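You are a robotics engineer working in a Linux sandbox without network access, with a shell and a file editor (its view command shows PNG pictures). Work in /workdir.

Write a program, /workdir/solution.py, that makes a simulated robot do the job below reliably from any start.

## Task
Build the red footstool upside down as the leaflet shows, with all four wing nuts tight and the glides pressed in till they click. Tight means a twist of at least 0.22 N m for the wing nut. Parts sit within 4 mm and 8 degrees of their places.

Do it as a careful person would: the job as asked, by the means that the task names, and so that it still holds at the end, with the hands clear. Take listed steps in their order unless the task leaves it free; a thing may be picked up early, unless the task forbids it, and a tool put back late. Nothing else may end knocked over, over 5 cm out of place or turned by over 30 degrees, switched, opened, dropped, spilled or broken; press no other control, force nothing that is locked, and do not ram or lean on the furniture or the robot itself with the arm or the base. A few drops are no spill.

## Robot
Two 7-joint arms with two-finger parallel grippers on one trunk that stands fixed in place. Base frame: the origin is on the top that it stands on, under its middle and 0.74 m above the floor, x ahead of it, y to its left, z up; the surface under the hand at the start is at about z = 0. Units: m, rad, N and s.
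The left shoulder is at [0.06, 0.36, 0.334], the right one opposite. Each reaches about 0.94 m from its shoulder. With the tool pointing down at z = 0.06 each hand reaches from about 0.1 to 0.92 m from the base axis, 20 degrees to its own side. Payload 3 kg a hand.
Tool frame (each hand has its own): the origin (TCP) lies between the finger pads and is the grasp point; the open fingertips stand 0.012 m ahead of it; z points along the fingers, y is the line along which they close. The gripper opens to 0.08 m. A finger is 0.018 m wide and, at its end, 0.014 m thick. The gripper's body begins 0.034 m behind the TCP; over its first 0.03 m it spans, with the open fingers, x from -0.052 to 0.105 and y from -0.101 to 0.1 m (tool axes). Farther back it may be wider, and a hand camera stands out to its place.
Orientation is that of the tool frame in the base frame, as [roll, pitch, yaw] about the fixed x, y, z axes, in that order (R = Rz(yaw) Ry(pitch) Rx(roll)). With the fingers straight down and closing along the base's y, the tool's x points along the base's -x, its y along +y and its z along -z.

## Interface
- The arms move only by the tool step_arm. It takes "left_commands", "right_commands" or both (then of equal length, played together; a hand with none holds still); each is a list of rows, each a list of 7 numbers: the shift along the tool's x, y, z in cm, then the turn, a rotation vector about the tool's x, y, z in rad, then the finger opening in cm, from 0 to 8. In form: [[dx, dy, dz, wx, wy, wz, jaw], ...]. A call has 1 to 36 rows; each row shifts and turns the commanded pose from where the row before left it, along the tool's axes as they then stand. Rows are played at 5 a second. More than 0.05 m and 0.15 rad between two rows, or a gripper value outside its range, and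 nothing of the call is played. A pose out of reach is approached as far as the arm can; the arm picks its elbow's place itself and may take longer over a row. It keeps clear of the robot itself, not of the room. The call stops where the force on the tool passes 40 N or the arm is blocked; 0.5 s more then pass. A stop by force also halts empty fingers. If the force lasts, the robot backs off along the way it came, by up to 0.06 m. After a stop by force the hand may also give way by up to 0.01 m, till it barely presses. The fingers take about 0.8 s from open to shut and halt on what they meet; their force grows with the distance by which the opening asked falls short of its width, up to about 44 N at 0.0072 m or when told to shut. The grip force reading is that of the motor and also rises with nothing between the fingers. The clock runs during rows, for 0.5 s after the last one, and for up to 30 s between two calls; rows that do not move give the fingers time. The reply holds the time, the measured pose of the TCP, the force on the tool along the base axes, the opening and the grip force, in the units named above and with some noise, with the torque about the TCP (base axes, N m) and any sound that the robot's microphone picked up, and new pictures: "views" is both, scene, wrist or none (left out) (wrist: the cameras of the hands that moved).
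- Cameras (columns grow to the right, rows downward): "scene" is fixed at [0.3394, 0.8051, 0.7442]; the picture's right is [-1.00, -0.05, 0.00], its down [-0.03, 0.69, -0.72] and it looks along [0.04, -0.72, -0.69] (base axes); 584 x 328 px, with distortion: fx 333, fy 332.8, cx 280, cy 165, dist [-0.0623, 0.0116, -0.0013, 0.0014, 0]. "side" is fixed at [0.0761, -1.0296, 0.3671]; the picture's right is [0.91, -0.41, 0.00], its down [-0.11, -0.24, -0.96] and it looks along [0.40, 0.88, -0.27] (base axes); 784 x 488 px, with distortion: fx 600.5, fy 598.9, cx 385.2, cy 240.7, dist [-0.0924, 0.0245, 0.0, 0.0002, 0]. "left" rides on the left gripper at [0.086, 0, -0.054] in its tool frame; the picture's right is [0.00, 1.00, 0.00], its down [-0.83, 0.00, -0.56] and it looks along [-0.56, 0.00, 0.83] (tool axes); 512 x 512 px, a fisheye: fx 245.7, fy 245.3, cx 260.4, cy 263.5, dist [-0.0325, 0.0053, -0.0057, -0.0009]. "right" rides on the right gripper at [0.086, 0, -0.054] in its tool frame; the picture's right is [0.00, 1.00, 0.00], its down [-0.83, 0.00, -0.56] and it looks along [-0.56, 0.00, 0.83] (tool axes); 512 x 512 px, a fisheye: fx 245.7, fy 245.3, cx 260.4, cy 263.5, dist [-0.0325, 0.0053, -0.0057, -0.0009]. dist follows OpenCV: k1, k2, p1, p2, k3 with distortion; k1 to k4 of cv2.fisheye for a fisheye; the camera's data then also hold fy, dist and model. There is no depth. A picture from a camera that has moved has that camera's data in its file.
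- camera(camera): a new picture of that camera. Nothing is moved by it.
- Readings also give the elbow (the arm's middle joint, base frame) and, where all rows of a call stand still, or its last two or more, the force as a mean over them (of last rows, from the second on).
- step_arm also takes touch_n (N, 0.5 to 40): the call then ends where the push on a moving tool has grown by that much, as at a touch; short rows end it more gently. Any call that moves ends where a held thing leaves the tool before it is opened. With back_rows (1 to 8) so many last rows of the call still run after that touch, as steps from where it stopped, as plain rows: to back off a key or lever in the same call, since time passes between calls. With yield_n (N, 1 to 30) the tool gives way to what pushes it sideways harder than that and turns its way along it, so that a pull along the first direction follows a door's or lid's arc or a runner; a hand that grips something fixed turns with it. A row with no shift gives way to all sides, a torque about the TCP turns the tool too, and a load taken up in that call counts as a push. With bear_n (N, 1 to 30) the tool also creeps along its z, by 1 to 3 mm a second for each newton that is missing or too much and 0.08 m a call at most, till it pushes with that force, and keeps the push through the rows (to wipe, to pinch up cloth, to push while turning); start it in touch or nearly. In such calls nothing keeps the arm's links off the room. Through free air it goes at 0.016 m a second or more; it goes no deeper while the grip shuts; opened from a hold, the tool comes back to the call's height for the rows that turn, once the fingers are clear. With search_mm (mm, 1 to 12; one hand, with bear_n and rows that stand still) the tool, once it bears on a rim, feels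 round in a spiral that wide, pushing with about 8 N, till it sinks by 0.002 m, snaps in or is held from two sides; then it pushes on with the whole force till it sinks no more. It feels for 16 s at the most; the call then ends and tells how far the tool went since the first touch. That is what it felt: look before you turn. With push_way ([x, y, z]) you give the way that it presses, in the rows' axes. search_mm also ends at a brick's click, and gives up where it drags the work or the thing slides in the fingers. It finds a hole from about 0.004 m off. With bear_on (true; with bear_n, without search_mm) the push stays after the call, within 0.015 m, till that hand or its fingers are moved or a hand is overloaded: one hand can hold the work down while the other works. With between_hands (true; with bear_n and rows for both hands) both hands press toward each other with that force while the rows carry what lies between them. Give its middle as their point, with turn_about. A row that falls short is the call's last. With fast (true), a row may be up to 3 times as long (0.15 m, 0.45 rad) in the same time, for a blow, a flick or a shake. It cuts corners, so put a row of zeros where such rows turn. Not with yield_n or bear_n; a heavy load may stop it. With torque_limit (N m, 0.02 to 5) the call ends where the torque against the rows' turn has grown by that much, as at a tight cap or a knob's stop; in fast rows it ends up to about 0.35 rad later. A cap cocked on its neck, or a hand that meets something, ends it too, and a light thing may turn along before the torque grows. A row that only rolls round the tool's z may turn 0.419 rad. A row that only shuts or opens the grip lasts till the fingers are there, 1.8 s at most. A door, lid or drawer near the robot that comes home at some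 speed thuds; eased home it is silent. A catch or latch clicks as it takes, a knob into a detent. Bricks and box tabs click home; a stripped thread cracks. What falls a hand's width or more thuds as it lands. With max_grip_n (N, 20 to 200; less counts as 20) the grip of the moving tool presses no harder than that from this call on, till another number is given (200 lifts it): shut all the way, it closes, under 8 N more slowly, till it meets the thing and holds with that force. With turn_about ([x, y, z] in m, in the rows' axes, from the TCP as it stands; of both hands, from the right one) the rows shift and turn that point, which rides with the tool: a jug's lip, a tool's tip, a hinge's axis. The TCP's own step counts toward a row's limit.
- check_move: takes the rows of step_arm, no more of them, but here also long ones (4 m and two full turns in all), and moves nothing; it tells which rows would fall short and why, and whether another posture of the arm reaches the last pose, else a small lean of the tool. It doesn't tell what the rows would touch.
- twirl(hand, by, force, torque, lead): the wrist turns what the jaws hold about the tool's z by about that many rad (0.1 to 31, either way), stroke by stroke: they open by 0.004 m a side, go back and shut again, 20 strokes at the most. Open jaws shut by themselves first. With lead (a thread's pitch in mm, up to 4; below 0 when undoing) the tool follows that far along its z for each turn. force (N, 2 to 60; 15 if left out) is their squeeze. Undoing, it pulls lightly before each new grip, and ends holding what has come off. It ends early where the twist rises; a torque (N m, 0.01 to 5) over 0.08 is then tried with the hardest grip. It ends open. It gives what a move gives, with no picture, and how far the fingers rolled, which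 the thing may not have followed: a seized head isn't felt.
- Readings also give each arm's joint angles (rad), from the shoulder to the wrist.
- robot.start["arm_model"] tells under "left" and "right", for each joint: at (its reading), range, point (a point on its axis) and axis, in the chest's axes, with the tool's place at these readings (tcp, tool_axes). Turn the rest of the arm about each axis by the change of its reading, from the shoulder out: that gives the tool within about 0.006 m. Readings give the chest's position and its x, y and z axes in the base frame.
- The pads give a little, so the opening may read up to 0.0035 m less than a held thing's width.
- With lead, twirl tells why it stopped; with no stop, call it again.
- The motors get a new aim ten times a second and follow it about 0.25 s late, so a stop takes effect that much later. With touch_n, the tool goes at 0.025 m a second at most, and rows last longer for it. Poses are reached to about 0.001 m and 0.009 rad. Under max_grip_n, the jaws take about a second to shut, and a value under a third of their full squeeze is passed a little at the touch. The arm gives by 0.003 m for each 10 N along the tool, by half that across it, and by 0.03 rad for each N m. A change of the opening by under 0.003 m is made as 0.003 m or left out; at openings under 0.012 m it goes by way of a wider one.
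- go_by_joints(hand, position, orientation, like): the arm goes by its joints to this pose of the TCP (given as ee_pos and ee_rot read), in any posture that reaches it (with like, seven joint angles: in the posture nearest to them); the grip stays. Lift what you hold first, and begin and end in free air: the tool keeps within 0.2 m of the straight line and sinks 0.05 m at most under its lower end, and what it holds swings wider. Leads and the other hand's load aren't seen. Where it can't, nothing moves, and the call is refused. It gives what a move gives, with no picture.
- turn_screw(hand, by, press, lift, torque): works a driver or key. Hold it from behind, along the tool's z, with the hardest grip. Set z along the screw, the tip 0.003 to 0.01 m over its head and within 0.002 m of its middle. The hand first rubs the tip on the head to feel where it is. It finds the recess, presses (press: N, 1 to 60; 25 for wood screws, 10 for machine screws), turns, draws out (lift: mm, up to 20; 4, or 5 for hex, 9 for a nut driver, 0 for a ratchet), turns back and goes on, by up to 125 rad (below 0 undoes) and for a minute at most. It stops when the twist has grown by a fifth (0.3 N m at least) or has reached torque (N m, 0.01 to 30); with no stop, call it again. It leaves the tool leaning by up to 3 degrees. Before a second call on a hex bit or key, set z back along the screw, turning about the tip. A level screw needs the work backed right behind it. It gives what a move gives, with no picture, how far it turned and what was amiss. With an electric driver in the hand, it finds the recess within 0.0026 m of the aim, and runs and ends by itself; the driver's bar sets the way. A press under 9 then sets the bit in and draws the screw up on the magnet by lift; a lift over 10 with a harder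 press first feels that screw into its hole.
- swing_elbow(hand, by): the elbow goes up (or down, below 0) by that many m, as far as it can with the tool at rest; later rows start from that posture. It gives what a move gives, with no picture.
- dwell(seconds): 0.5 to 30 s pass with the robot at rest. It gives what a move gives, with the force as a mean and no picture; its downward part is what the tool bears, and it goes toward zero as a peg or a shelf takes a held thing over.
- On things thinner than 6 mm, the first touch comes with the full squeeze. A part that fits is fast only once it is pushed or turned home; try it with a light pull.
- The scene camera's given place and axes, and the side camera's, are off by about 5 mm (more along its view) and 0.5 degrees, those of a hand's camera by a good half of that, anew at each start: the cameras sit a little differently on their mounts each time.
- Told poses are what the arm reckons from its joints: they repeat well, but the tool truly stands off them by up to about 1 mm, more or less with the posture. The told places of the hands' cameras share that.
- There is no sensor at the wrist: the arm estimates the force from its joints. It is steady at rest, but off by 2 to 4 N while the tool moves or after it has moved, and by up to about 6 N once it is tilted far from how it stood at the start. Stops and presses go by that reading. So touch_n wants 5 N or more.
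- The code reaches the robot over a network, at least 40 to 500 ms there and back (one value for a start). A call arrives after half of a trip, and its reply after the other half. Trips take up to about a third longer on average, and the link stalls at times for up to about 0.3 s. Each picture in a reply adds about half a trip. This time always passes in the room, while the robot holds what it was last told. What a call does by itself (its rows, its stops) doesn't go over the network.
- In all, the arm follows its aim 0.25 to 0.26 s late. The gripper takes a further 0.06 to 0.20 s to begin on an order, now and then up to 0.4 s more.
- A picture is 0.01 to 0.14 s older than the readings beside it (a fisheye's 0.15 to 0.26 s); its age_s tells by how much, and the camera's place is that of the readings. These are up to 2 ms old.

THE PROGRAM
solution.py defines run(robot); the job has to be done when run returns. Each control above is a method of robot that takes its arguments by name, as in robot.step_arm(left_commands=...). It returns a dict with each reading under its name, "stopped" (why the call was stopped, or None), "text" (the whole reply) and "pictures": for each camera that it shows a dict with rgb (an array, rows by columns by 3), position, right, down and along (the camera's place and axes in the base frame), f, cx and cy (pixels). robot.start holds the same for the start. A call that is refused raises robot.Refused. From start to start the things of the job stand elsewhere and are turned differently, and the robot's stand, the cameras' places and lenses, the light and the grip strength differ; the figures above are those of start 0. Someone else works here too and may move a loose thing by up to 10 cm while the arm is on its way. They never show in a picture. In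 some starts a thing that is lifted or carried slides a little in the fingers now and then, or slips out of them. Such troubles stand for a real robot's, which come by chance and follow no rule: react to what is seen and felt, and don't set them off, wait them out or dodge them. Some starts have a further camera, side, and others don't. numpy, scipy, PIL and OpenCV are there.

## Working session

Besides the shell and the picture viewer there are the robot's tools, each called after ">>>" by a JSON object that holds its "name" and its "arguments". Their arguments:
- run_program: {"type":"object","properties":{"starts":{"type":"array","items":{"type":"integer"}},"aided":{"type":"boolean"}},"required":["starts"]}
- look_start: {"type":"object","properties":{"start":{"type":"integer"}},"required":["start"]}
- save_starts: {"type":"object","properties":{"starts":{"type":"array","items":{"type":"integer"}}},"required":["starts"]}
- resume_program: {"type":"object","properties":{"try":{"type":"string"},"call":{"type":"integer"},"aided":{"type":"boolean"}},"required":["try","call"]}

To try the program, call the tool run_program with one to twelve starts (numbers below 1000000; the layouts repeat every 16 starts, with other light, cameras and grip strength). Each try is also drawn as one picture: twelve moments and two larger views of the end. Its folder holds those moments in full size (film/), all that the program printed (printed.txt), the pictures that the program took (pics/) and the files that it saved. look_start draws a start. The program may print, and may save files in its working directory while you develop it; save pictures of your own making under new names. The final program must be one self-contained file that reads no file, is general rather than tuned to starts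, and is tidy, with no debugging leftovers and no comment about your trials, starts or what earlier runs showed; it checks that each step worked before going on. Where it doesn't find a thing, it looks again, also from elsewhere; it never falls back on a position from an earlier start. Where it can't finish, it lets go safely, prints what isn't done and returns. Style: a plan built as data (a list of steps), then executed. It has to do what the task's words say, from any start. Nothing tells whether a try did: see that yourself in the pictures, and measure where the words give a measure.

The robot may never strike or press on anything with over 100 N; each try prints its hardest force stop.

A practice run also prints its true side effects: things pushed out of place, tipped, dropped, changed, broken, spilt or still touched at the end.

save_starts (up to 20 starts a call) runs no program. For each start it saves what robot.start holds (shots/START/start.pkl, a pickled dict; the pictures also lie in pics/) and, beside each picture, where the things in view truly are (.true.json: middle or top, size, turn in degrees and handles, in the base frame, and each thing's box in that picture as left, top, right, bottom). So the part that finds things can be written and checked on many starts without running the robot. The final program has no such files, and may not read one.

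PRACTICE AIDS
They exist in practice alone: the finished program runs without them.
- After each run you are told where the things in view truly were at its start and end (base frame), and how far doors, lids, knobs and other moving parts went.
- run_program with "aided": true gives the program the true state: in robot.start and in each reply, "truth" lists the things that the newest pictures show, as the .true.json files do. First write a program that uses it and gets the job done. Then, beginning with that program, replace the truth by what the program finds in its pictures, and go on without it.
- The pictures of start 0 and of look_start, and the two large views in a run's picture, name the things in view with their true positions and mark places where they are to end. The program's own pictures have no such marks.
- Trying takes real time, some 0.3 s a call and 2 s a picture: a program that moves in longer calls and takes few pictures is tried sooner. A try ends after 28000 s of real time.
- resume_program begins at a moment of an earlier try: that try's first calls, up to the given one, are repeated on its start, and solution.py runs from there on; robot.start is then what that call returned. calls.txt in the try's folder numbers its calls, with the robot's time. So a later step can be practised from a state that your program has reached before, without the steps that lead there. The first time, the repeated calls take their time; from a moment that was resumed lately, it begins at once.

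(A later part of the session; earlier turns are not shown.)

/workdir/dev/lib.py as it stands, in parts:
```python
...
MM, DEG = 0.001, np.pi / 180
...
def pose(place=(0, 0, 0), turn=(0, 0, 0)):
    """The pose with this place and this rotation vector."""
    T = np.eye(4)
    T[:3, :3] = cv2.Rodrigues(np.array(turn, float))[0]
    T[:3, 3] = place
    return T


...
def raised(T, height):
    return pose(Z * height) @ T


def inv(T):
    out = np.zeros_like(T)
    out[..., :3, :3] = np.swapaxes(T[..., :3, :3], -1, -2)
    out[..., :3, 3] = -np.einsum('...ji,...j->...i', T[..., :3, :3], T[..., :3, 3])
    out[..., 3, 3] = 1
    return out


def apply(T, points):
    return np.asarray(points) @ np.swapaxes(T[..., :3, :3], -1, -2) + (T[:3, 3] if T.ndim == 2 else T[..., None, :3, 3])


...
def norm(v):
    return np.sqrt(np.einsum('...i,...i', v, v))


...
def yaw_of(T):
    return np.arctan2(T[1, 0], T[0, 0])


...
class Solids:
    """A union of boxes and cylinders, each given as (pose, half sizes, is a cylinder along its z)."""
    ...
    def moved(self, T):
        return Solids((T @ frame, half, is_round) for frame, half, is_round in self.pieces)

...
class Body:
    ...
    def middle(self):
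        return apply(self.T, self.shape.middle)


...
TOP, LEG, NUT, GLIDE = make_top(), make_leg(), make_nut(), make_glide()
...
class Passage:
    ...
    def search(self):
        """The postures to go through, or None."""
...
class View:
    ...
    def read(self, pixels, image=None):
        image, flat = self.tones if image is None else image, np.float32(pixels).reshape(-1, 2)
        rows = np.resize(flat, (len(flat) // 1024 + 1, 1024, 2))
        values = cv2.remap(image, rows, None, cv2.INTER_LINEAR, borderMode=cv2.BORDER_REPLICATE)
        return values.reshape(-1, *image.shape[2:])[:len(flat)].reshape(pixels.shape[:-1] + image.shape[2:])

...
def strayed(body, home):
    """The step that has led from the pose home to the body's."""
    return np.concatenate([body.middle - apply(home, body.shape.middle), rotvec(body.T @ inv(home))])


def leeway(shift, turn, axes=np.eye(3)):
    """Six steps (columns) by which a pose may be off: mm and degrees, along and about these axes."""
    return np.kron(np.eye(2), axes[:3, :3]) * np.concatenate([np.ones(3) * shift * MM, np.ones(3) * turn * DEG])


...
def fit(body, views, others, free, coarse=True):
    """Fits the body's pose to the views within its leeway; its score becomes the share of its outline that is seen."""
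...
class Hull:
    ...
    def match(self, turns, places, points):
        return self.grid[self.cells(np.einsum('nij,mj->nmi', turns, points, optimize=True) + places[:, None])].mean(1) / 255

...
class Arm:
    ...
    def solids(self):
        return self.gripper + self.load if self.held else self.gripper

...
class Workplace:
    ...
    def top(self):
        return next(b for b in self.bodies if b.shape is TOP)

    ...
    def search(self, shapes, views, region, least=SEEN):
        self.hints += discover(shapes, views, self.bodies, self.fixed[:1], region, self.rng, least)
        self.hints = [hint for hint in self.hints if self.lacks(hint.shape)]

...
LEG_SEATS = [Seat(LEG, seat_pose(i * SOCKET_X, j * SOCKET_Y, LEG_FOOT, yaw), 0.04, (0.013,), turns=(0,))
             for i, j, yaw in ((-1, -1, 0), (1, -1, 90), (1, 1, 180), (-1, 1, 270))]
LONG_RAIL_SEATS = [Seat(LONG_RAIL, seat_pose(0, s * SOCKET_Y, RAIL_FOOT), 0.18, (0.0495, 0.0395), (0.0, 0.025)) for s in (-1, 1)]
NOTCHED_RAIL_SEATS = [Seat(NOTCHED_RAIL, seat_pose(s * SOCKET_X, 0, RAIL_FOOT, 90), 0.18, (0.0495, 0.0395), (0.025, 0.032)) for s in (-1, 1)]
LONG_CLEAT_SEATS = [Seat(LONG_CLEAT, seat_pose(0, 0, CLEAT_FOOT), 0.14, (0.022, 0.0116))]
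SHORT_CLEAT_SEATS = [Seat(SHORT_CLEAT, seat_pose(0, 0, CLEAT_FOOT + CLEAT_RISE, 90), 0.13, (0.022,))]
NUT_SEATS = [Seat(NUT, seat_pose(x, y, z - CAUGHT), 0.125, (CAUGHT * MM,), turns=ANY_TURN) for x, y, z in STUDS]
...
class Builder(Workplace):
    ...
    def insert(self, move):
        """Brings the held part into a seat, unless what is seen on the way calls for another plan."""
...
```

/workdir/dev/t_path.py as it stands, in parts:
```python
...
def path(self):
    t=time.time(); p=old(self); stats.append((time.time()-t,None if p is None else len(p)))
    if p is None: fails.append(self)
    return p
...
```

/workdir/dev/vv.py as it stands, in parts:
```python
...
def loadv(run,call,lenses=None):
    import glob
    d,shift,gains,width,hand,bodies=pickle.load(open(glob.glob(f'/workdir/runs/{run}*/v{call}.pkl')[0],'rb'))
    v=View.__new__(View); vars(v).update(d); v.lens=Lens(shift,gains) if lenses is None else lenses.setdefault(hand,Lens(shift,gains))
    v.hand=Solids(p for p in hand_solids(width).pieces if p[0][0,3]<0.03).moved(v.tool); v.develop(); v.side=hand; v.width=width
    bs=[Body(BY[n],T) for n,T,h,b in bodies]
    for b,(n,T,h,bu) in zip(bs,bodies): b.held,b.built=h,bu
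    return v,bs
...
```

```bash
cd /workdir && grep -E "^(--|!!|==)" runs/031_start14/log.txt | head -90 | cut -c1-170; cat shots/14/pics/000_scene.true.json | head -c 900
```

```text
== saved s0_1 at call 35, cpu 16
-- choose leg: l0.6 x0 z152 p-0 w24 from [535. 182.  -0.] to [ 299. -106.   55.] (0.1s)
== saved s1_1 at call 56, cpu 17
-- choose leg: l0.5 x0 z152 p-0 w24 from [610. 327.  -0.] to [447. 116.  55.] (0.1s)
== saved s1_2 at call 76, cpu 19
-- choose leg: l0.4 x0 z152 p-0 w24 from [470. 434.  -0.] to [ 449. -103.   56.] (0.1s)
-- choose leg: l0.2 x3 z158 p1 w24 held to [ 450. -104.   55.] (0.1s)
== saved s1_3 at call 98, cpu 20
-- choose leg: l3.2 x0 z152 p50 w24 from [192. 446.  -0.] to [297. 114.  55.] (3.9s)
== saved s1_4 at call 122, cpu 25
-- choose long rail: r2.0 x15 z30 p-0 w16 d25 from [ 594. -324.   -0.] to [298.   5.  68.] (1.1s)
-- choose long rail: r1.7 x-15 z30 p-0 w16 d25 from [ 448. -252.    0.] to [297.   4.  68.] (1.0s)
!! TROUBLE the long rail does not go in < dev_run carry_out action set_in insert
-- review [ 585.1 -329.2  102.5]
-- choose long rail: r1.6 x-15 z30 p-0 w16 d25 from [ 600. -329.    0.] to [446.   7.  68.] (1.0s)
-- choose long rail: r1.9 x22 z41 p-0 w16 from [446.   7.  74.] to [447.   6.  68.] (1.2s)
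-- choose long rail: r0.9 x23 z50 p7 w17 held to [447.   6.  68.] (0.2s)
== saved s2_1 at call 324, cpu 47
-- choose long rail: r2.0 x-22 z41 p-0 w16 from [296.   3.  75.] to [297.   5.  68.] (0.6s)
== saved s2_2 at call 332, cpu 49
-- choose notched rail: r2.8 x-36 z51 p10 w16 d32 from [ 463. -419.   -0.] to [371. 116.  68.] (7.5s)
== saved s3_1 at call 361, cpu 59
-- choose notched rail: r4.3 x-40 z51 p10 w16 d32 from [ 380. -293.    0.] to [ 374. -105.   68.] (5.4s)
== saved s3_2 at call 387, cpu 66
-- choose long cleat: l1.4 x-20 z13 p-0 w24 from [ 292. -278.    0.] to [372.   5. 104.] (0.4s)
== saved s4_1 at call 418, cpu 68
-- choose short cleat: l0.5 x0 z13 p-0 w24 from [ 147. -157.    0.] to [373.   6. 116.] (0.1s)
== saved s5_1 at call 444, cpu 70
-- choose wing nut: r2.3 x0 z13 p-0 w14 from [187. 263.   0.] to [413.   6. 134.] (0.8s)
== saved s6_1 at call 470, cpu 72
-- choose wing nut: r2.6 x0 z14 p-10 w14 from [ 87. 129.  -0.] to [371.  63. 122.] (2.1s)
== saved s6_2 at call 494, cpu 77
-- choose wing nut: r2.4 x0 z16 p-15 w35 from [217.  12.   0.] to [331.   5. 134.] (3.8s)
!! TROUBLE the stool is not where it was < action set_in insert sight see_base
-- review [331.8   6.  157.4]
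-- choose wing nut: r0.3 x-1 z14 p-16 w35 held to [331.   4. 134.] (0.1s)
== saved s6_3 at call 568, cpu 91
-- choose wing nut: l3.5 x0 z16 p30 w14 from [272. 453.  -0.] to [373. -53. 122.] (4.5s)
!! TROUBLE the left arm finds no free path < action set_in take travel follow_path
-- review [280.1 465.  174.3]
-- choose wing nut: l3.0 x0 z15 p-20 w14 from [271. 453.  -0.] to [373. -53. 122.] (2.3s)
!! TROUBLE the left arm finds no free path < action set_in take travel follow_path
-- review [336.4 434.7 183.6]
-- choose wing nut: l3.0 x0 z15 p-20 w14 from [271. 453.  -0.] to [373. -53. 122.] (1.9s)
!! TROUBLE the left arm finds no free path < action set_in take travel follow_path
-- review [273.8 444.  131.1]
!! TROUBLE the left arm finds no free path < review look_around look_from travel follow_path
-- review [274.3 582.4 319.7]
-- choose wing nut: l3.3 x0 z16 p30 w14 from [271. 453.  -0.] to [373. -53. 122.] (1.8s)
== saved s6_4 at call 650, cpu 108
-- prepare l0.0 y-179 p7 n12 (1.7s)
-- prepare l0.0 y171 p0 n4 (0.5s)
-- prepare l2.8 y-99 p-10 n2 (4.7s)
!! TROUBLE the stool is not where it was < close_in <lambda> _see_nut see_nut see_base
-- review [374.7 -52.8 170.1]
-- prepare l0.0 y-179 p7 n12 (1.9s)
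-- prepare l2.1 y76 p20 n3 (4.5s)
-- prepare l2.1 y76 p20 n3 (3.8s)
-- prepare r2.1 y79 p20 n3 (4.8s)
== saved s7_1 at call 827, cpu 139
-- prepare r0.0 y-179 p7 n12 (0.2s)
-- prepare r1.1 y-102 p20 n3 (1.8s)
-- prepare r1.0 y154 p-0 n4 (2.7s)
-- prepare r1.0 y153 p0 n4 (2.6s)
-- prepare r1.0 y154 p0 n4 (2.0s)
-- prepare r0.0 y-179 p7 n12 (0.2s)
-- prepare r1.0 y158 p-0 n4 (2.6s)
-- prepare r1.0 y155 p-0 n4 (2.1s)
-- prepare r1.0 y154 p-0 n4 (2.7s)
-- prepare r1.0 y156 p0 n4 (2.1s)
-- prepare r0.0 y179 p7 n12 (0.2s)
-- prepare r1.0 y153 p-0 n4 (2.9s)
-- prepare r1.0 y-10 p-0 n4 (1.6s)
-- prepare r1.9 y-91 p20 n2 (3.8s)
-- prepare r1.8 y159 p-0 n3 (4.1s)
!! TROUBLE the wing nut does not get tight < run dev_run carry_out action tighten
-- review [378.9  62.8 259. ]
-- prepare r0.0 y179 p7 n12 (0.3s)
-- prepare r1.0 y157 p0 n4 (2.4s)
-- prepare r1.8 y158 p0 n3 (4.8s)
-- prepare r1.0 y158 p0 n4 (2.9s)
-- prepare r1.0 y153 p-0 n4 (3.0s)
-- prepare r0.0 y180 p7 n12 (0.3s)
-- prepare r1.0 y155 p-0 n4 (1.8s)
-- prepare r1.0 y155 p-0 n4 (2.4s)
-- prepare r1.0 y154 p-0 n4 (3.3s)
-- prepare r1.0 y-11 p-0 n4 (2.7s)
-- prepare r0.0 y-179 p7 n12 (0.3s)
-- prepare r1.8 y88 p-10 n2 (4.4s)
!! TROUBLE the stool is not where it was < close_in <lambda> _see_nut see_nut see_base
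{"time_s": 0.0, "things": [{"name": "padded footstool top", "centre": [0.372, 0.005, 0.069], "size": [0.29, 0.22, 0.138], "yaw": -89.0, "tilt": 0, "foot_top_z": [0.0, 0.138], "box": [253, 112, 324, 180]}, {"name": "turned leg", "centre": [0.609, 0.327, 0.089], "size": [0.044, 0.044, 0.178], "yaw": -161.0, "tilt": 0, "foot_top_z": [0.0, 0.178], "box": [184, 169, 208, 219]}, {"name": "turned leg", "centre": [0.469, 0.434, 0.089], "size": [0.044, 0.044, 0.178], "yaw": -169.0, "tilt": 0, "foot_top_z": [0.0, 0.178], "box": [226, 207, 246, 257]}, {"name": "turned leg", "centre": [0.191, 0.445, 0.089], "size": [0.044, 0.044, 0.178], "yaw": -25.0, "tilt": 0, "foot_top_z": [0.0, 0.178], "box": [332, 223, 358, 276]}, {"name": "turned leg", "centre": [0.534, 0.182, 0.089], "size": [0.044, 0.044, 0.178], "yaw": 85.0, "tilt": 0, "foot_top_z": [0.0, 0.178], "box": [225, 137, 244, 186]}, {"name": "long
```

```bash
cd /workdir && cat > dev/t_asm.py <<'EOF'
import sys,glob,re; sys.path.insert(0,'/workdir/dev')
from vv import *
class Assembly:
    def __init__(self, bodies):
        self.members = [(b.shape, inv(bodies[0].T) @ b.T) for b in bodies]
        self.name, self.colour, self.middle = 'stool', None, bodies[0].shape.middle
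        self.solids = Solids(piece for shape, T in self.members for piece in shape.solids.moved(T).pieces)
    def lines(self, eye):
        parts = []
        for shape, T in self.members:
            point, way, out, rim, colour = shape.lines(apply(inv(T), eye))
            parts.append([apply(T, point), way @ T[:3, :3].T, out @ T[:3, :3].T, rim, np.where(colour == 'own', shape.colour, colour)])
        return [np.concatenate(column) for column in zip(*parts)]
run=sys.argv[1]; lo,hi=int(sys.argv[2]),int(sys.argv[3])
calls=sorted(int(re.search(r'v(\d+)',f)[1]) for f in glob.glob(f'/workdir/runs/{run}/v*.pkl'))
N,W=leeway((1.5, 1.5, 0.7), (0.2, 0.2, 0.4)), leeway((6, 6, 0.7), (0.2, 0.2, 2))
for c in calls:
    if not lo<=c<=hi: continue
    v,bs=loadv(run,c); top=bs[0]
    if norm(v.tool[:2,3]-top.T[:2,3])>0.16: continue
    T0=pose((*top.T[:2,3],0),Z*yaw_of(top.T))
    members=[top]+[b for b in bs if b.built and b.shape not in (NUT,GLIDE)]
    rest=[b for b in bs if b not in members]
    out=f'{c} {v.side[0]} z{v.tool[2,3]*1000:.0f} n{len(members)}'
    for shape,others in ((TOP,bs[1:]),(Assembly(members),rest)):
        t=time.time()
        for free in (N,W):
            b=fit(Body(shape,T0),[v],others,free); p=apply(b.T,Z*0.116)*1000
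            out+=f' | {b.score:.2f} {p[0]:.1f} {p[1]:.1f} {p[2]:.1f} {yaw_of(b.T)/DEG:.1f}'
        out+=f' ({time.time()-t:.1f}s)'
    print(out,flush=True)
EOF
OMP_NUM_THREADS=1 python3 dev/t_asm.py 031_start14 330 900
```

```text
331 r z147 n6 | 0.61 372.4 4.9 115.9 -89.4 | 0.49 372.4 6.2 116.2 -89.4 (0.1s) | 0.57 372.7 5.2 116.3 -89.4 | 0.56 372.7 5.3 116.3 -89.4 (0.2s)
346 r z299 n7 | 0.72 372.3 5.4 116.1 -89.3 | 0.72 372.3 5.4 116.1 -89.3 (0.1s) | 0.77 371.5 5.7 116.4 -89.2 | 0.76 371.6 5.7 116.4 -89.2 (0.3s)
350 r z177 n7 | 0.54 372.1 4.9 116.0 -89.4 | 0.52 371.1 5.5 116.2 -89.8 (0.1s) | 0.58 370.9 6.6 116.6 -89.2 | 0.57 370.7 6.7 116.6 -89.2 (0.2s)
353 r z164 n7 | 0.56 372.3 4.4 116.0 -89.4 | 0.55 370.8 5.4 116.1 -89.3 (0.1s) | 0.55 370.8 6.3 116.4 -89.2 | 0.54 370.7 6.2 116.5 -89.2 (0.2s)
357 r z153 n7 | 0.52 371.3 5.0 116.2 -89.7 | 0.51 370.4 5.6 116.2 -89.3 (0.1s) | 0.57 370.6 5.6 116.3 -89.2 | 0.56 370.4 5.7 116.5 -89.1 (0.2s)
361 r z299 n7 | 0.74 372.3 5.4 116.0 -89.3 | 0.74 372.2 5.4 116.0 -89.3 (0.1s) | 0.75 371.5 5.2 116.4 -89.2 | 0.75 371.4 5.2 116.5 -89.2 (0.3s)
373 r z299 n8 | 0.62 371.8 5.1 116.1 -89.3 | 0.62 371.8 5.1 116.1 -89.3 (0.1s) | 0.69 372.7 4.4 116.1 -89.3 | 0.69 372.7 4.3 116.1 -89.2 (0.3s)
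377 r z177 n8 | 0.50 372.0 5.1 116.0 -89.3 | 0.48 372.0 5.3 116.0 -89.2 (0.1s) | 0.56 373.2 4.1 116.1 -89.6 | 0.57 373.2 4.0 116.1 -89.6 (0.3s)
380 r z162 n8 | 0.51 371.8 5.1 116.0 -89.3 | 0.51 371.8 5.2 116.0 -89.3 (0.1s) | 0.58 373.6 4.0 116.6 -89.3 | 0.58 373.6 4.0 116.6 -89.3 (0.3s)
383 r z153 n8 | 0.66 372.0 5.1 116.0 -89.3 | 0.65 372.0 5.1 116.0 -89.3 (0.1s) | 0.56 373.7 4.1 116.3 -89.4 | 0.56 373.7 4.2 116.3 -89.4 (0.3s)
387 r z299 n8 | 0.64 371.6 5.2 116.0 -89.4 | 0.64 371.6 5.2 116.0 -89.4 (0.1s) | 0.61 372.5 5.0 116.4 -89.3 | 0.64 372.9 5.0 116.7 -89.0 (0.3s)
404 l z257 n9 | 0.93 373.4 5.8 116.1 -89.3 | 0.95 373.5 6.1 116.1 -89.3 (0.0s) | 0.65 373.3 5.4 116.3 -89.3 | 0.63 373.4 5.6 116.4 -89.4 (0.4s)
407 l z145 n9 | 0.51 374.2 5.3 116.0 -89.3 | 0.52 374.2 5.3 116.0 -89.2 (0.0s) | 0.56 374.4 5.2 116.8 -89.3 | 0.53 374.4 5.3 116.8 -89.5 (0.3s)
410 l z131 n9 | 0.56 374.2 5.2 116.0 -89.3 | 0.57 374.3 5.1 116.0 -89.4 (0.0s) | 0.53 374.6 5.4 116.8 -89.6 | 0.53 374.6 5.5 116.8 -89.6 (0.3s)
413 l z121 n9 | 0.49 374.3 5.3 116.0 -89.3 | 0.50 374.4 5.3 116.0 -89.6 (0.0s) | 0.66 374.7 4.9 116.3 -89.3 | 0.51 374.6 5.2 116.4 -89.7 (0.3s)
418 l z256 n9 | 0.94 373.3 5.7 116.0 -89.3 | 0.93 373.3 5.7 116.0 -89.3 (0.1s) | 0.63 373.3 5.5 116.4 -89.4 | 0.63 373.3 5.4 116.4 -89.4 (0.4s)
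434 l z259 n10 | 0.89 373.0 5.4 116.0 -89.3 | 0.81 373.0 4.9 116.0 -89.3 (0.0s) | 0.74 372.8 5.5 116.1 -89.2 | 0.73 372.8 5.5 116.1 -89.2 (0.4s)
437 l z159 n10 | 0.91 372.9 5.6 115.9 -89.2 | 0.91 372.9 5.7 115.9 -89.2 (0.1s) | 0.61 372.8 6.0 116.4 -89.2 | 0.60 372.8 6.1 116.5 -89.2 (0.4s)
440 l z144 n10 | 0.89 372.9 5.4 115.8 -89.2 | 0.90 373.0 5.2 115.8 -89.2 (0.1s) | 0.60 372.9 6.0 116.4 -89.2 | 0.60 372.9 6.0 116.3 -89.2 (0.4s)
444 l z258 n10 | 0.90 372.8 5.5 116.0 -89.3 | 0.90 372.8 5.4 116.0 -89.3 (0.0s) | 0.71 372.6 5.4 116.2 -89.2 | 0.71 372.7 5.4 116.2 -89.2 (0.4s)
461 r z272 n11 | 0.72 371.8 5.7 116.0 -89.3 | 0.72 371.8 5.7 116.0 -89.3 (0.1s) | 0.58 371.5 5.9 116.5 -89.2 | 0.59 371.6 6.0 116.5 -89.3 (0.4s)
464 r z159 n11 | 0.45 371.9 5.6 116.0 -89.3 | 0.45 371.7 6.1 116.0 -89.5 (0.0s) | 0.54 372.0 5.8 116.2 -89.3 | 0.54 372.0 5.8 116.2 -89.3 (0.4s)
470 r z272 n11 | 0.73 371.7 5.5 116.0 -89.3 | 0.73 371.7 5.5 115.9 -89.4 (0.1s) | 0.59 371.4 5.7 116.1 -89.3 | 0.58 371.4 5.7 116.1 -89.3 (0.4s)
485 r z262 n11 | 0.95 372.0 5.1 116.0 -89.3 | 0.94 372.1 5.1 116.0 -89.3 (0.1s) | 0.65 371.7 5.4 116.3 -89.3 | 0.65 371.7 5.4 116.2 -89.3 (0.4s)
488 r z149 n11 | 0.79 371.9 5.1 116.0 -89.3 | 0.78 371.9 5.1 116.0 -89.3 (0.1s) | 0.60 371.5 6.3 116.4 -89.3 | 0.60 371.5 6.3 116.4 -89.4 (0.4s)
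494 r z260 n11 | 0.95 371.3 5.1 116.0 -89.2 | 0.95 371.3 5.1 116.0 -89.2 (0.1s) | 0.65 371.0 5.6 116.1 -89.2 | 0.65 370.9 5.5 116.1 -89.2 (0.4s)
501 r z46 n11 | 0.00 371.3 5.1 116.0 -89.2 | 0.00 371.3 5.1 116.0 -89.2 (0.0s) | 0.00 371.3 5.1 116.0 -89.2 | 0.00 371.3 5.1 116.0 -89.2 (0.1s)
505 r z81 n11 | 0.83 372.0 5.2 116.5 -89.2 | 0.86 373.4 6.7 116.1 -89.1 (0.0s) | 0.45 371.9 5.7 115.9 -89.2 | 0.48 372.0 5.8 115.9 -89.4 (0.2s)
511 r z274 n11 | 0.95 371.7 5.2 116.0 -89.3 | 0.95 371.7 5.1 116.0 -89.3 (0.1s) | 0.59 372.0 5.1 116.4 -89.2 | 0.58 372.1 5.2 116.4 -89.3 (0.4s)
514 r z162 n11 | 0.38 372.4 4.2 116.0 -89.3 | 0.46 372.8 1.9 116.0 -89.4 (0.0s) | 0.45 372.4 4.8 115.9 -89.4 | 0.46 372.4 4.8 115.9 -89.3 (0.4s)
520 r z158 n11 | 0.44 372.9 1.8 116.0 -89.4 | 0.44 372.9 1.7 116.0 -89.4 (0.0s) | 0.44 372.4 4.6 115.8 -89.3 | 0.43 372.3 4.7 115.9 -89.3 (0.4s)
525 r z157 n11 | 0.47 373.0 1.6 116.0 -89.4 | 0.47 373.0 1.5 116.0 -89.3 (0.0s) | 0.43 372.5 4.7 115.9 -89.2 | 0.43 372.5 4.8 115.9 -89.2 (0.4s)
530 r z158 n11 | 0.48 372.7 1.8 116.0 -89.4 | 0.46 373.1 6.3 116.0 -89.1 (0.0s) | 0.47 372.4 4.7 115.7 -89.4 | 0.46 372.4 4.8 115.7 -89.4 (0.4s)
535 r z158 n11 | 0.44 372.9 2.0 116.0 -89.4 | 0.43 372.8 2.0 116.0 -89.3 (0.0s) | 0.46 372.5 4.8 116.0 -89.3 | 0.45 372.5 4.8 116.0 -89.3 (0.4s)
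540 r z157 n11 | 0.47 372.8 1.9 116.0 -89.4 | 0.47 373.1 6.3 116.0 -89.0 (0.0s) | 0.46 372.4 4.7 116.0 -89.4 | 0.47 372.4 4.7 116.0 -89.3 (0.4s)
545 r z157 n11 | 0.37 372.9 1.0 116.0 -89.5 | 0.43 373.3 6.5 116.0 -89.1 (0.0s) | 0.47 372.6 4.9 115.9 -89.3 | 0.46 372.7 5.0 115.9 -89.3 (0.3s)
547 r z275 n11 | 0.90 371.9 4.8 116.2 -89.4 | 0.90 371.8 5.1 116.1 -89.3 (0.1s) | 0.56 372.0 5.1 116.4 -89.3 | 0.56 371.7 5.2 116.4 -89.1 (0.4s)
551 r z240 n11 | 0.93 371.7 5.2 116.2 -89.3 | 0.93 371.6 5.2 116.0 -89.2 (0.1s) | 0.58 371.7 5.0 116.6 -89.2 | 0.55 371.7 5.2 116.3 -89.2 (0.4s)
556 r z240 n11 | 0.85 371.6 4.7 115.8 -89.3 | 0.86 371.4 4.8 116.0 -89.2 (0.1s) | 0.60 371.6 4.8 116.5 -89.4 | 0.59 371.4 4.9 116.3 -89.3 (0.4s)
558 r z273 n11 | 0.87 371.6 5.2 116.0 -89.2 | 0.86 371.6 5.3 116.0 -89.1 (0.0s) | 0.63 371.7 4.9 116.2 -89.3 | 0.63 371.7 4.9 116.2 -89.3 (0.4s)
562 r z160 n11 | 0.51 371.9 4.5 116.0 -89.1 | 0.50 371.9 4.8 116.0 -88.8 (0.0s) | 0.58 372.0 4.5 116.7 -89.4 | 0.56 371.8 4.4 116.6 -89.4 (0.3s)
568 r z274 n11 | 0.89 371.8 4.7 116.0 -89.2 | 0.90 371.8 4.8 116.0 -89.2 (0.0s) | 0.63 371.9 4.8 116.2 -89.3 | 0.63 371.9 4.8 116.2 -89.3 (0.4s)
640 l z263 n11 | 0.92 372.8 5.1 116.3 -89.1 | 0.92 372.9 5.1 116.3 -89.1 (0.0s) | 0.75 372.6 5.3 116.6 -89.3 | 0.75 372.6 5.4 116.6 -89.3 (0.3s)
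644 l z151 n11 | 0.93 372.8 5.1 116.0 -89.1 | 0.93 372.8 5.1 116.0 -89.1 (0.0s) | 0.71 373.1 5.5 117.2 -89.4 | 0.71 373.1 5.5 116.8 -89.3 (0.3s)
650 l z263 n11 | 0.96 372.9 5.2 116.3 -89.2 | 0.96 373.0 5.2 116.3 -89.3 (0.0s) | 0.77 372.7 5.4 116.6 -89.4 | 0.77 372.8 5.4 116.6 -89.4 (0.4s)
653 l z264 n11 | 0.97 372.3 4.8 116.1 -89.2 | 0.97 372.3 4.8 116.0 -89.2 (0.1s) | 0.71 372.2 5.2 116.4 -89.2 | 0.72 372.2 5.2 116.5 -89.2 (0.4s)
655 l z264 n11 | 0.97 372.4 5.0 116.0 -89.2 | 0.97 372.4 5.0 116.0 -89.2 (0.1s) | 0.71 372.4 5.4 116.5 -89.3 | 0.71 372.4 5.4 116.5 -89.3 (0.4s)
658 l z174 n11 | 0.94 372.5 5.0 116.0 -89.2 | 0.94 372.5 5.0 116.0 -89.2 (0.1s) | 0.63 372.3 5.3 116.8 -89.2 | 0.63 372.3 5.3 116.7 -89.2 (0.4s)
667 l z174 n11 | 0.96 372.5 5.2 116.0 -89.2 | 0.96 372.5 5.2 116.0 -89.2 (0.1s) | 0.63 372.4 5.4 116.5 -89.2 | 0.63 372.4 5.4 116.4 -89.2 (0.4s)
675 l z174 n11 | 0.96 372.5 5.4 116.0 -89.2 | 0.96 372.5 5.4 116.0 -89.2 (0.1s) | 0.63 372.3 5.4 116.4 -89.2 | 0.63 372.3 5.4 116.3 -89.3 (0.4s)
682 l z174 n11 | 0.96 372.5 5.0 116.0 -89.2 | 0.96 372.5 4.9 116.0 -89.2 (0.1s) | 0.63 372.3 5.3 116.2 -89.2 | 0.63 372.3 5.2 116.3 -89.2 (0.4s)
691 l z169 n11 | 0.95 373.4 4.8 115.9 -88.9 | 0.95 373.4 4.7 116.0 -88.9 (0.1s) | 0.63 373.2 5.0 116.5 -88.9 | 0.63 373.2 5.0 116.5 -88.9 (0.4s)
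696 l z259 n11 | 0.97 373.4 4.5 116.0 -88.9 | 0.97 373.4 4.5 116.0 -88.9 (0.1s) | 0.71 373.3 4.8 116.9 -88.9 | 0.71 373.3 4.8 116.9 -88.9 (0.4s)
698 l z259 n11 | 0.97 373.4 4.4 116.0 -88.9 | 0.97 373.4 4.4 115.9 -88.9 (0.1s) | 0.72 373.3 4.7 116.8 -88.9 | 0.72 373.3 4.7 116.9 -88.9 (0.4s)
701 l z170 n11 | 0.97 373.4 4.9 115.9 -88.9 | 0.97 373.4 4.9 115.9 -88.9 (0.1s) | 0.60 373.2 5.0 116.6 -88.8 | 0.60 373.2 5.0 116.6 -88.8 (0.4s)
720 l z169 n11 | 0.93 373.3 5.1 115.9 -88.9 | 0.93 373.3 5.1 115.9 -88.9 (0.1s) | 0.61 373.3 5.4 116.7 -89.0 | 0.61 373.4 5.4 116.6 -89.0 (0.4s)
723 l z260 n11 | 0.62 373.3 5.1 116.0 -88.9 | 0.60 373.3 5.1 116.0 -88.8 (0.0s) | 0.63 373.8 5.3 116.5 -89.2 | 0.63 373.8 5.3 116.5 -89.2 (0.4s)
725 l z260 n11 | 0.60 373.2 5.1 116.0 -88.9 | 0.60 373.2 5.1 116.0 -88.8 (0.0s) | 0.63 373.8 5.3 116.5 -89.2 | 0.63 373.8 5.3 116.5 -89.2 (0.4s)
729 l z170 n11 | 0.14 373.3 4.9 116.0 -88.9 | 0.14 373.3 4.8 116.0 -88.9 (0.0s) | 0.59 373.9 5.6 116.8 -89.1 | 0.59 373.9 5.6 116.8 -89.1 (0.4s)
732 l z240 n11 | 0.95 373.3 5.4 116.0 -89.0 | 0.96 373.3 5.4 116.0 -89.1 (0.1s) | 0.67 373.5 5.3 116.3 -89.1 | 0.67 373.4 5.3 116.3 -89.1 (0.4s)
734 l z319 n11 | 0.67 373.1 5.4 116.4 -89.0 | 0.67 373.1 5.5 116.4 -89.0 (0.1s) | 0.68 373.2 5.5 116.3 -89.0 | 0.69 373.3 5.5 116.3 -89.0 (0.4s)
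736 l z240 n11 | 0.78 373.7 5.1 116.0 -88.9 | 0.78 373.7 5.2 116.0 -88.9 (0.1s) | 0.67 373.8 5.1 116.0 -89.0 | 0.66 373.9 5.1 116.0 -89.1 (0.4s)
739 l z264 n11 | 0.97 373.1 4.7 116.1 -89.0 | 0.97 373.1 4.6 116.0 -88.9 (0.1s) | 0.71 373.1 5.0 116.6 -89.0 | 0.71 373.0 5.0 116.6 -89.0 (0.4s)
741 l z264 n11 | 0.97 373.0 4.8 116.0 -89.0 | 0.97 373.0 4.8 116.0 -89.0 (0.1s) | 0.72 373.1 5.3 116.6 -89.0 | 0.73 373.0 5.3 116.7 -89.0 (0.4s)
745 l z174 n11 | 0.95 373.3 4.9 116.0 -88.9 | 0.95 373.3 4.9 116.0 -88.9 (0.1s) | 0.64 373.1 5.2 116.4 -88.9 | 0.64 373.1 5.2 116.5 -88.9 (0.5s)
753 l z168 n11 | 0.80 373.7 2.9 115.9 -89.0 | 0.85 373.8 2.1 115.9 -89.1 (0.1s) | 0.63 373.8 2.3 116.5 -89.1 | 0.62 373.8 2.4 116.5 -89.1 (0.4s)
759 l z261 n11 | 0.97 374.0 2.2 116.3 -89.1 | 0.97 374.1 2.2 116.3 -89.1 (0.1s) | 0.72 373.7 2.5 116.5 -89.3 | 0.72 373.7 2.5 116.5 -89.3 (0.4s)
761 l z261 n11 | 0.97 374.2 1.7 116.2 -89.1 | 0.97 374.2 1.7 116.2 -89.1 (0.1s) | 0.72 374.0 2.0 116.4 -89.2 | 0.73 374.0 2.0 116.4 -89.3 (0.4s)
765 l z171 n11 | 0.95 374.2 1.9 115.9 -89.1 | 0.95 374.2 2.0 115.9 -89.1 (0.1s) | 0.68 373.9 2.4 116.3 -89.2 | 0.68 373.9 2.3 116.3 -89.2 (0.4s)
780 l z171 n11 | 0.93 373.9 1.9 116.0 -89.1 | 0.93 373.7 1.9 116.0 -89.1 (0.0s) | 0.69 374.3 2.3 116.3 -89.2 | 0.68 374.3 2.3 116.2 -89.3 (0.4s)
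783 l z261 n11 | 0.97 374.3 1.7 116.3 -89.1 | 0.97 374.3 1.7 116.3 -89.1 (0.1s) | 0.73 374.0 1.9 116.6 -89.3 | 0.73 374.0 1.9 116.6 -89.3 (0.4s)
785 l z262 n11 | 0.98 374.4 1.8 116.3 -89.1 | 0.97 374.4 1.8 116.3 -89.1 (0.1s) | 0.74 374.0 2.1 116.5 -89.2 | 0.74 374.1 2.1 116.5 -89.2 (0.4s)
788 l z171 n11 | 0.94 374.4 2.1 116.0 -89.1 | 0.94 374.4 2.1 115.9 -89.2 (0.1s) | 0.70 374.3 2.4 116.2 -89.2 | 0.70 374.4 2.3 116.3 -89.3 (0.4s)
802 l z171 n11 | 0.94 373.7 1.9 116.0 -89.1 | 0.93 373.6 1.9 116.0 -89.1 (0.0s) | 0.69 374.3 2.3 116.3 -89.2 | 0.70 374.4 2.3 116.4 -89.2 (0.4s)
812 r z262 n11 | 0.96 373.0 2.0 115.9 -89.1 | 0.96 372.9 2.0 115.9 -89.1 (0.1s) | 0.68 372.6 2.1 116.2 -89.3 | 0.68 372.6 2.1 116.2 -89.3 (0.4s)
814 r z261 n11 | 0.96 372.8 2.0 116.0 -89.1 | 0.97 372.8 2.0 116.0 -89.1 (0.1s) | 0.67 372.4 2.1 116.3 -89.3 | 0.67 372.4 2.1 116.2 -89.3 (0.4s)
817 r z171 n11 | 0.49 373.2 1.8 116.0 -89.1 | 0.49 373.4 1.8 116.0 -89.1 (0.1s) | 0.57 372.9 2.0 116.1 -89.3 | 0.57 373.0 2.0 116.2 -89.3 (0.4s)
826 r z171 n11 | 0.42 373.5 2.5 116.0 -89.6 | 0.80 371.6 2.5 116.0 -89.7 (0.1s) | 0.58 371.4 2.7 116.6 -89.7 | 0.57 371.3 2.7 116.4 -89.7 (0.4s)
830 r z264 n11 | 0.96 371.8 2.7 116.0 -89.7 | 0.96 371.8 2.7 116.0 -89.7 (0.1s) | 0.67 371.6 2.8 116.3 -89.6 | 0.67 371.6 2.8 116.2 -89.6 (0.4s)
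832 r z264 n11 | 0.96 371.8 2.6 116.0 -89.7 | 0.96 371.8 2.6 116.0 -89.7 (0.1s) | 0.66 371.7 2.8 116.2 -89.6 | 0.66 371.6 2.8 116.2 -89.6 (0.4s)
835 r z174 n11 | 0.94 371.9 2.3 116.1 -89.7 | 0.95 371.9 2.3 116.1 -89.7 (0.1s) | 0.61 371.5 2.9 116.0 -89.7 | 0.60 371.5 2.9 116.0 -89.7 (0.4s)
844 r z174 n11 | 0.94 372.0 2.4 116.0 -89.7 | 0.94 372.0 2.3 116.0 -89.7 (0.1s) | 0.61 371.7 3.0 115.9 -89.6 | 0.60 371.7 3.0 115.9 -89.6 (0.4s)
851 r z174 n11 | 0.95 372.2 2.1 116.0 -89.7 | 0.94 372.2 2.0 116.1 -89.7 (0.1s) | 0.62 371.8 2.7 115.8 -89.7 | 0.62 371.8 2.8 115.9 -89.7 (0.4s)
860 r z169 n11 | 0.61 371.5 0.3 116.0 -89.7 | 0.74 371.5 -1.3 115.9 -89.8 (0.1s) | 0.53 371.3 -0.4 116.3 -89.7 | 0.53 371.3 -0.4 116.3 -89.7 (0.4s)
864 r z261 n11 | 0.95 371.2 -1.2 116.0 -89.7 | 0.97 371.2 -1.2 115.9 -89.7 (0.1s) | 0.67 371.7 -1.3 116.3 -89.5 | 0.67 371.7 -1.3 116.3 -89.5 (0.4s)
866 r z261 n11 | 0.93 371.2 -1.2 116.0 -89.7 | 0.94 371.2 -1.2 116.0 -89.7 (0.1s) | 0.68 371.9 -1.3 116.4 -89.5 | 0.67 371.9 -1.3 116.4 -89.5 (0.4s)
870 r z171 n11 | 0.85 370.9 -1.2 116.0 -89.7 | 0.86 370.9 -1.2 115.9 -89.7 (0.0s) | 0.55 372.7 -1.4 116.6 -89.6 | 0.56 372.8 -1.3 116.4 -89.6 (0.4s)
884 r z172 n11 | 0.51 371.9 -1.3 116.0 -89.6 | 0.51 372.2 -1.3 116.0 -89.6 (0.1s) | 0.50 372.8 -1.5 115.8 -89.6 | 0.50 372.8 -1.5 115.9 -89.6 (0.4s)
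889 r z259 n11 | 0.46 371.2 -1.1 116.0 -89.7 | 0.46 371.2 -0.9 116.0 -89.7 (0.1s) | 0.63 371.0 -0.1 116.1 -89.7 | 0.63 371.0 -0.1 116.1 -89.7 (0.4s)
891 r z259 n11 | 0.45 371.2 -1.1 116.0 -89.7 | 0.45 371.2 -1.1 116.0 -89.7 (0.1s) | 0.63 371.0 -0.1 116.1 -89.7 | 0.63 371.0 -0.1 116.1 -89.7 (0.4s)
894 r z170 n11 | 0.93 371.1 -0.6 115.9 -89.7 | 0.95 371.1 -0.3 115.9 -89.7 (0.1s) | 0.56 371.0 0.4 116.5 -89.7 | 0.56 371.0 0.4 116.5 -89.7 (0.4s)
```

```bash
cd /workdir && cat > dev/t_seat.py <<'EOF'
import sys,glob,re; sys.path.insert(0,'/workdir/dev')
from vv import *
SEATS=LEG_SEATS+LONG_RAIL_SEATS+NOTCHED_RAIL_SEATS+LONG_CLEAT_SEATS+SHORT_CLEAT_SEATS+NUT_SEATS
for run in sys.argv[1:]:
  log=open(f'/workdir/runs/{run}/log.txt').read().split('\n')
  for k,l in enumerate(log):
    m=re.match(r'  refit (leg|long rail|notched rail|long cleat|short cleat|wing nut) score',l)
    if not m or not log[k-1].startswith('  refit top') or not log[k-2].startswith('#') or 'views=wrist' not in log[k-2] and 'wrist' not in log[k-2]: continue
    c=int(re.match(r'#(\d+)',log[k-2])[1])
    if c>700: break
    v,bs=loadv(run,c); top=bs[0]
    b=min((b for b in bs if b.shape.name==m[1]),key=lambda b:norm(b.middle[:2]-v.tool[:2,3]))
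    if norm(b.middle[:2]-top.T[:2,3])>0.15: continue
    others=[o for o in bs if o is not b]; out=f'{run} {c} {m[1]}'
    for free,coarse,dz in ((leeway(0.8,0.5),False,0),(leeway((1,1,0.2),(0.3,0.3,1.5)),True,0),(leeway((1,1,0.2),(0.3,0.3,1.5)),True,0.012),(leeway(1.5,1.5),True,0),(leeway(4.5,4.5),True,0)):
        f=fit(Body(b.shape,raised(b.T,dz)),[v],others,free,coarse); s=strayed(f,b.T)
        out+=f' | {f.score:.2f} {s[0]*1000:.1f} {s[1]*1000:.1f} {s[2]*1000:.1f} {norm(s[3:])/DEG:.1f}'
    print(out,flush=True)
EOF
OMP_NUM_THREADS=1 python3 dev/t_seat.py 031_start14 031_start5 030_start14
```

```text
031_start14 56 leg | 0.85 -0.0 0.3 0.3 0.1 | 0.84 0.0 0.5 0.0 0.3 | 0.34 -1.1 -1.6 12.0 0.2 | 0.85 -0.1 0.3 0.4 0.3 | 0.87 -0.1 0.2 0.6 0.4
031_start14 76 leg | 0.79 -0.1 -0.2 0.2 0.1 | 0.79 -0.3 -0.2 0.0 0.1 | 0.33 2.2 0.1 12.0 0.8 | 0.80 -0.0 -0.2 0.4 0.2 | 0.80 0.3 -0.1 0.9 0.3
031_start14 98 leg | 0.86 -0.4 0.5 0.5 0.1 | 0.86 -0.7 0.7 0.1 0.3 | 0.39 0.5 -0.1 12.0 0.5 | 0.87 -0.4 0.5 0.7 0.3 | 0.87 -0.0 0.4 1.4 0.4
031_start14 122 leg | 0.85 0.4 0.0 0.2 0.4 | 0.86 0.6 0.2 0.0 1.3 | 0.64 0.2 1.1 12.0 0.4 | 0.87 0.5 0.1 0.5 1.2 | 0.86 0.5 0.2 1.5 1.9
031_start14 154 long rail | 0.74 -0.4 0.1 0.1 0.1 | 0.69 -0.6 0.1 0.0 0.1 | 0.61 -0.1 0.4 12.0 0.3 | 0.71 -0.5 0.1 0.4 0.3 | 0.82 -0.3 -0.6 6.0 3.8
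031_start14 291 long rail | 0.67 -0.4 0.2 0.1 0.1 | 0.65 -0.6 0.2 0.0 0.1 | 0.51 -0.2 0.1 12.0 0.3 | 0.67 -0.5 0.3 0.6 0.2 | 0.67 -0.3 0.4 7.1 2.2
031_start14 324 long rail | 0.43 -0.4 -0.2 -0.0 0.1 | 0.74 -1.8 -0.4 0.0 0.2 | 0.63 -1.6 0.5 12.0 0.1 | 0.74 -1.8 -0.6 0.5 0.7 | 0.79 -1.8 -0.8 4.9 3.1
031_start14 361 notched rail | 0.46 -0.1 0.1 -0.0 0.0 | 0.48 -0.2 0.4 -0.0 0.4 | 0.36 -0.0 -0.0 12.0 0.1 | 0.51 -0.9 0.5 -0.3 0.5 | 0.48 -1.6 0.8 0.2 0.9
031_start14 387 notched rail | 0.59 0.0 0.2 0.0 0.2 | 0.62 0.1 0.3 0.0 0.4 | 0.41 0.0 0.8 12.0 0.1 | 0.63 0.1 0.5 0.2 0.4 | 0.63 0.7 1.4 1.3 1.6
031_start14 418 long cleat | 0.86 0.1 -0.2 0.2 0.1 | 0.88 0.1 -0.3 0.0 0.0 | 0.47 0.0 0.1 12.0 0.0 | 0.88 0.2 -0.4 0.5 0.4 | 0.87 0.2 -0.5 1.4 0.9
031_start14 444 short cleat | 0.83 0.3 -0.5 0.3 0.2 | 0.84 0.6 -0.6 0.0 0.2 | 0.44 -0.9 -0.4 12.0 0.2 | 0.85 0.4 -0.6 0.8 0.4 | 0.84 0.0 -0.6 2.4 1.2
031_start14 470 wing nut | 0.56 -0.1 0.1 -0.0 0.0 | 0.56 -0.2 0.2 -0.0 0.0 | 0.23 -0.1 -0.1 12.0 0.2 | 0.56 -0.2 0.2 -0.0 0.1 | 0.57 -0.2 0.2 -0.2 0.4
031_start14 494 wing nut | 0.63 -0.4 0.4 -0.1 0.1 | 0.64 -0.5 0.4 -0.0 0.4 | 0.25 -0.2 1.1 12.0 0.3 | 0.65 -0.4 0.4 -0.2 0.4 | 0.64 -0.5 0.4 -0.1 0.8
031_start14 568 wing nut | 0.67 0.0 0.1 -0.0 0.1 | 0.67 0.0 0.1 -0.0 0.4 | 0.06 0.3 -0.0 12.0 0.0 | 0.67 -0.0 0.1 -0.0 0.5 | 0.67 -0.1 0.0 -0.2 1.3
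031_start14 650 wing nut | 0.48 -0.0 0.2 0.0 0.0 | 0.48 -0.2 0.2 0.0 0.0 | 0.35 -0.3 -0.8 12.0 0.0 | 0.47 -0.3 0.3 0.1 0.1 | 0.32 -8.1 -1.2 0.2 0.8
031_start5 64 leg | 0.75 -0.7 -0.6 0.1 0.0 | 0.77 -0.9 -0.7 0.0 0.4 | 0.69 -0.2 -0.1 12.0 0.4 | 0.82 -0.9 -0.8 1.0 0.5 | 0.86 -1.0 -0.8 3.1 0.3
031_start5 84 leg | 0.72 0.2 -0.2 0.8 0.3 | 0.69 0.6 -0.6 0.1 0.7 | 0.36 -0.9 1.6 12.0 0.3 | 0.77 0.1 0.0 1.4 0.3 | 0.85 -1.2 1.7 4.5 1.2
031_start5 110 leg | 0.74 0.6 -0.1 0.2 0.2 | 0.78 0.8 0.0 0.0 0.2 | 0.45 0.1 -2.6 12.0 0.9 | 0.79 0.8 -0.2 0.4 0.2 | 0.79 0.8 -0.5 0.9 0.3
031_start5 134 leg | 0.80 0.0 0.8 0.5 0.2 | 0.83 -0.1 1.1 0.0 0.2 | 0.41 1.4 -0.1 12.0 0.4 | 0.84 0.0 0.9 0.5 0.2 | 0.85 0.3 0.8 1.0 0.2
031_start5 166 long rail | 0.67 -0.3 0.1 0.2 0.1 | 0.64 -0.6 0.2 0.0 0.0 | 0.47 -0.2 0.1 12.0 0.1 | 0.64 -0.5 0.2 0.5 0.3 | 0.58 -0.3 0.5 6.8 1.5
031_start5 231 long rail | 0.43 -0.0 -0.1 0.0 0.1 | 0.51 -0.9 -0.3 -0.0 0.5 | 0.57 -0.4 -0.0 12.0 0.7 | 0.53 -0.8 -0.5 0.1 0.6 | 0.65 -0.6 -1.7 4.5 3.0
031_start5 260 notched rail | 0.46 0.0 -0.2 0.1 0.2 | 0.47 0.1 -0.2 0.0 0.7 | 0.36 -0.0 -0.6 12.0 0.1 | 0.48 0.1 -0.2 0.2 0.7 | 0.50 -0.5 -0.3 1.2 0.9
031_start5 280 notched rail | 0.49 -0.1 -0.5 -0.0 0.1 | 0.66 -1.3 -0.5 0.0 0.1 | 0.05 0.1 0.1 12.0 0.1 | 0.71 -1.6 -0.9 0.6 0.3 | 0.72 -1.5 -1.6 1.8 0.6
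031_start5 287 notched rail | 0.37 -0.1 -0.0 0.3 0.3 | 0.65 -1.3 0.1 -0.0 0.1 | 0.03 0.1 -0.1 12.0 0.4 | 0.66 -1.8 0.2 -0.1 0.8 | 0.67 -3.0 -0.6 1.5 1.3
031_start5 293 notched rail | 0.61 -0.3 -0.8 0.2 0.3 | 0.63 -0.4 -0.9 0.0 0.4 | 0.32 -0.0 1.5 12.0 0.2 | 0.64 -0.6 -0.9 0.5 0.9 | 0.61 -1.8 -0.5 2.6 0.7
031_start5 316 notched rail | 0.52 -0.3 -0.3 -0.1 0.1 | 0.66 -0.9 -0.4 0.0 0.1 | 0.05 0.3 -0.0 12.0 0.3 | 0.75 -1.1 -0.7 0.5 0.5 | 0.77 -0.9 -1.7 1.8 0.8
031_start5 322 notched rail | 0.49 -0.0 -1.0 0.3 0.4 | 0.63 -0.7 -1.2 0.0 0.3 | 0.38 0.4 0.4 12.0 0.2 | 0.67 -0.7 -1.1 0.9 0.8 | 0.64 0.1 -0.9 2.4 0.8
030_start14 180 long rail | 0.70 -0.3 -0.1 0.1 0.1 | 0.66 -0.6 -0.1 0.0 0.0 | 0.63 -0.1 0.3 12.0 0.2 | 0.67 -0.5 -0.2 0.3 0.4 | 0.74 -0.4 -0.3 5.5 2.4
030_start14 210 long rail | 0.54 -0.3 0.1 0.2 0.1 | 0.72 -1.4 0.1 0.0 0.3 | 0.67 -0.8 0.5 12.0 0.1 | 0.71 -1.3 0.3 0.8 0.7 | 0.88 -1.1 -0.5 6.8 3.7
030_start14 236 long rail | 0.65 -0.3 -0.1 0.2 0.2 | 0.69 0.0 0.1 0.0 0.1 | 0.71 0.4 0.4 12.0 0.1 | 0.80 -0.0 -0.2 0.8 0.3 | 0.83 -0.1 -1.0 4.5 2.2
030_start14 264 notched rail | 0.44 -0.1 0.4 -0.0 0.2 | 0.46 -0.2 0.3 -0.0 0.8 | 0.37 -0.0 0.7 12.0 0.6 | 0.51 -0.6 0.5 -0.2 0.5 | 0.47 -1.4 1.6 0.6 0.9
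030_start14 294 notched rail | 0.47 -0.2 -0.5 -0.1 0.1 | 0.49 -0.3 -0.5 -0.0 0.3 | 0.39 -0.0 -1.0 12.0 0.3 | 0.49 -0.6 -0.5 -0.2 0.4 | 0.50 -1.3 -0.6 0.6 1.1
030_start14 354 long cleat | 0.88 -0.1 -0.2 -0.0 0.2 | 0.87 -0.2 -0.2 -0.0 0.1 | 0.53 -0.1 -0.4 12.0 0.0 | 0.88 -0.2 -0.3 0.2 0.3 | 0.89 -0.2 -0.3 0.5 0.5
030_start14 380 short cleat | 0.73 -0.4 -0.2 0.5 0.2 | 0.75 -0.7 -0.3 0.0 0.3 | 0.33 0.1 -0.2 12.0 0.1 | 0.73 -0.5 -0.3 0.9 0.3 | 0.74 0.2 -0.2 2.5 0.8
```

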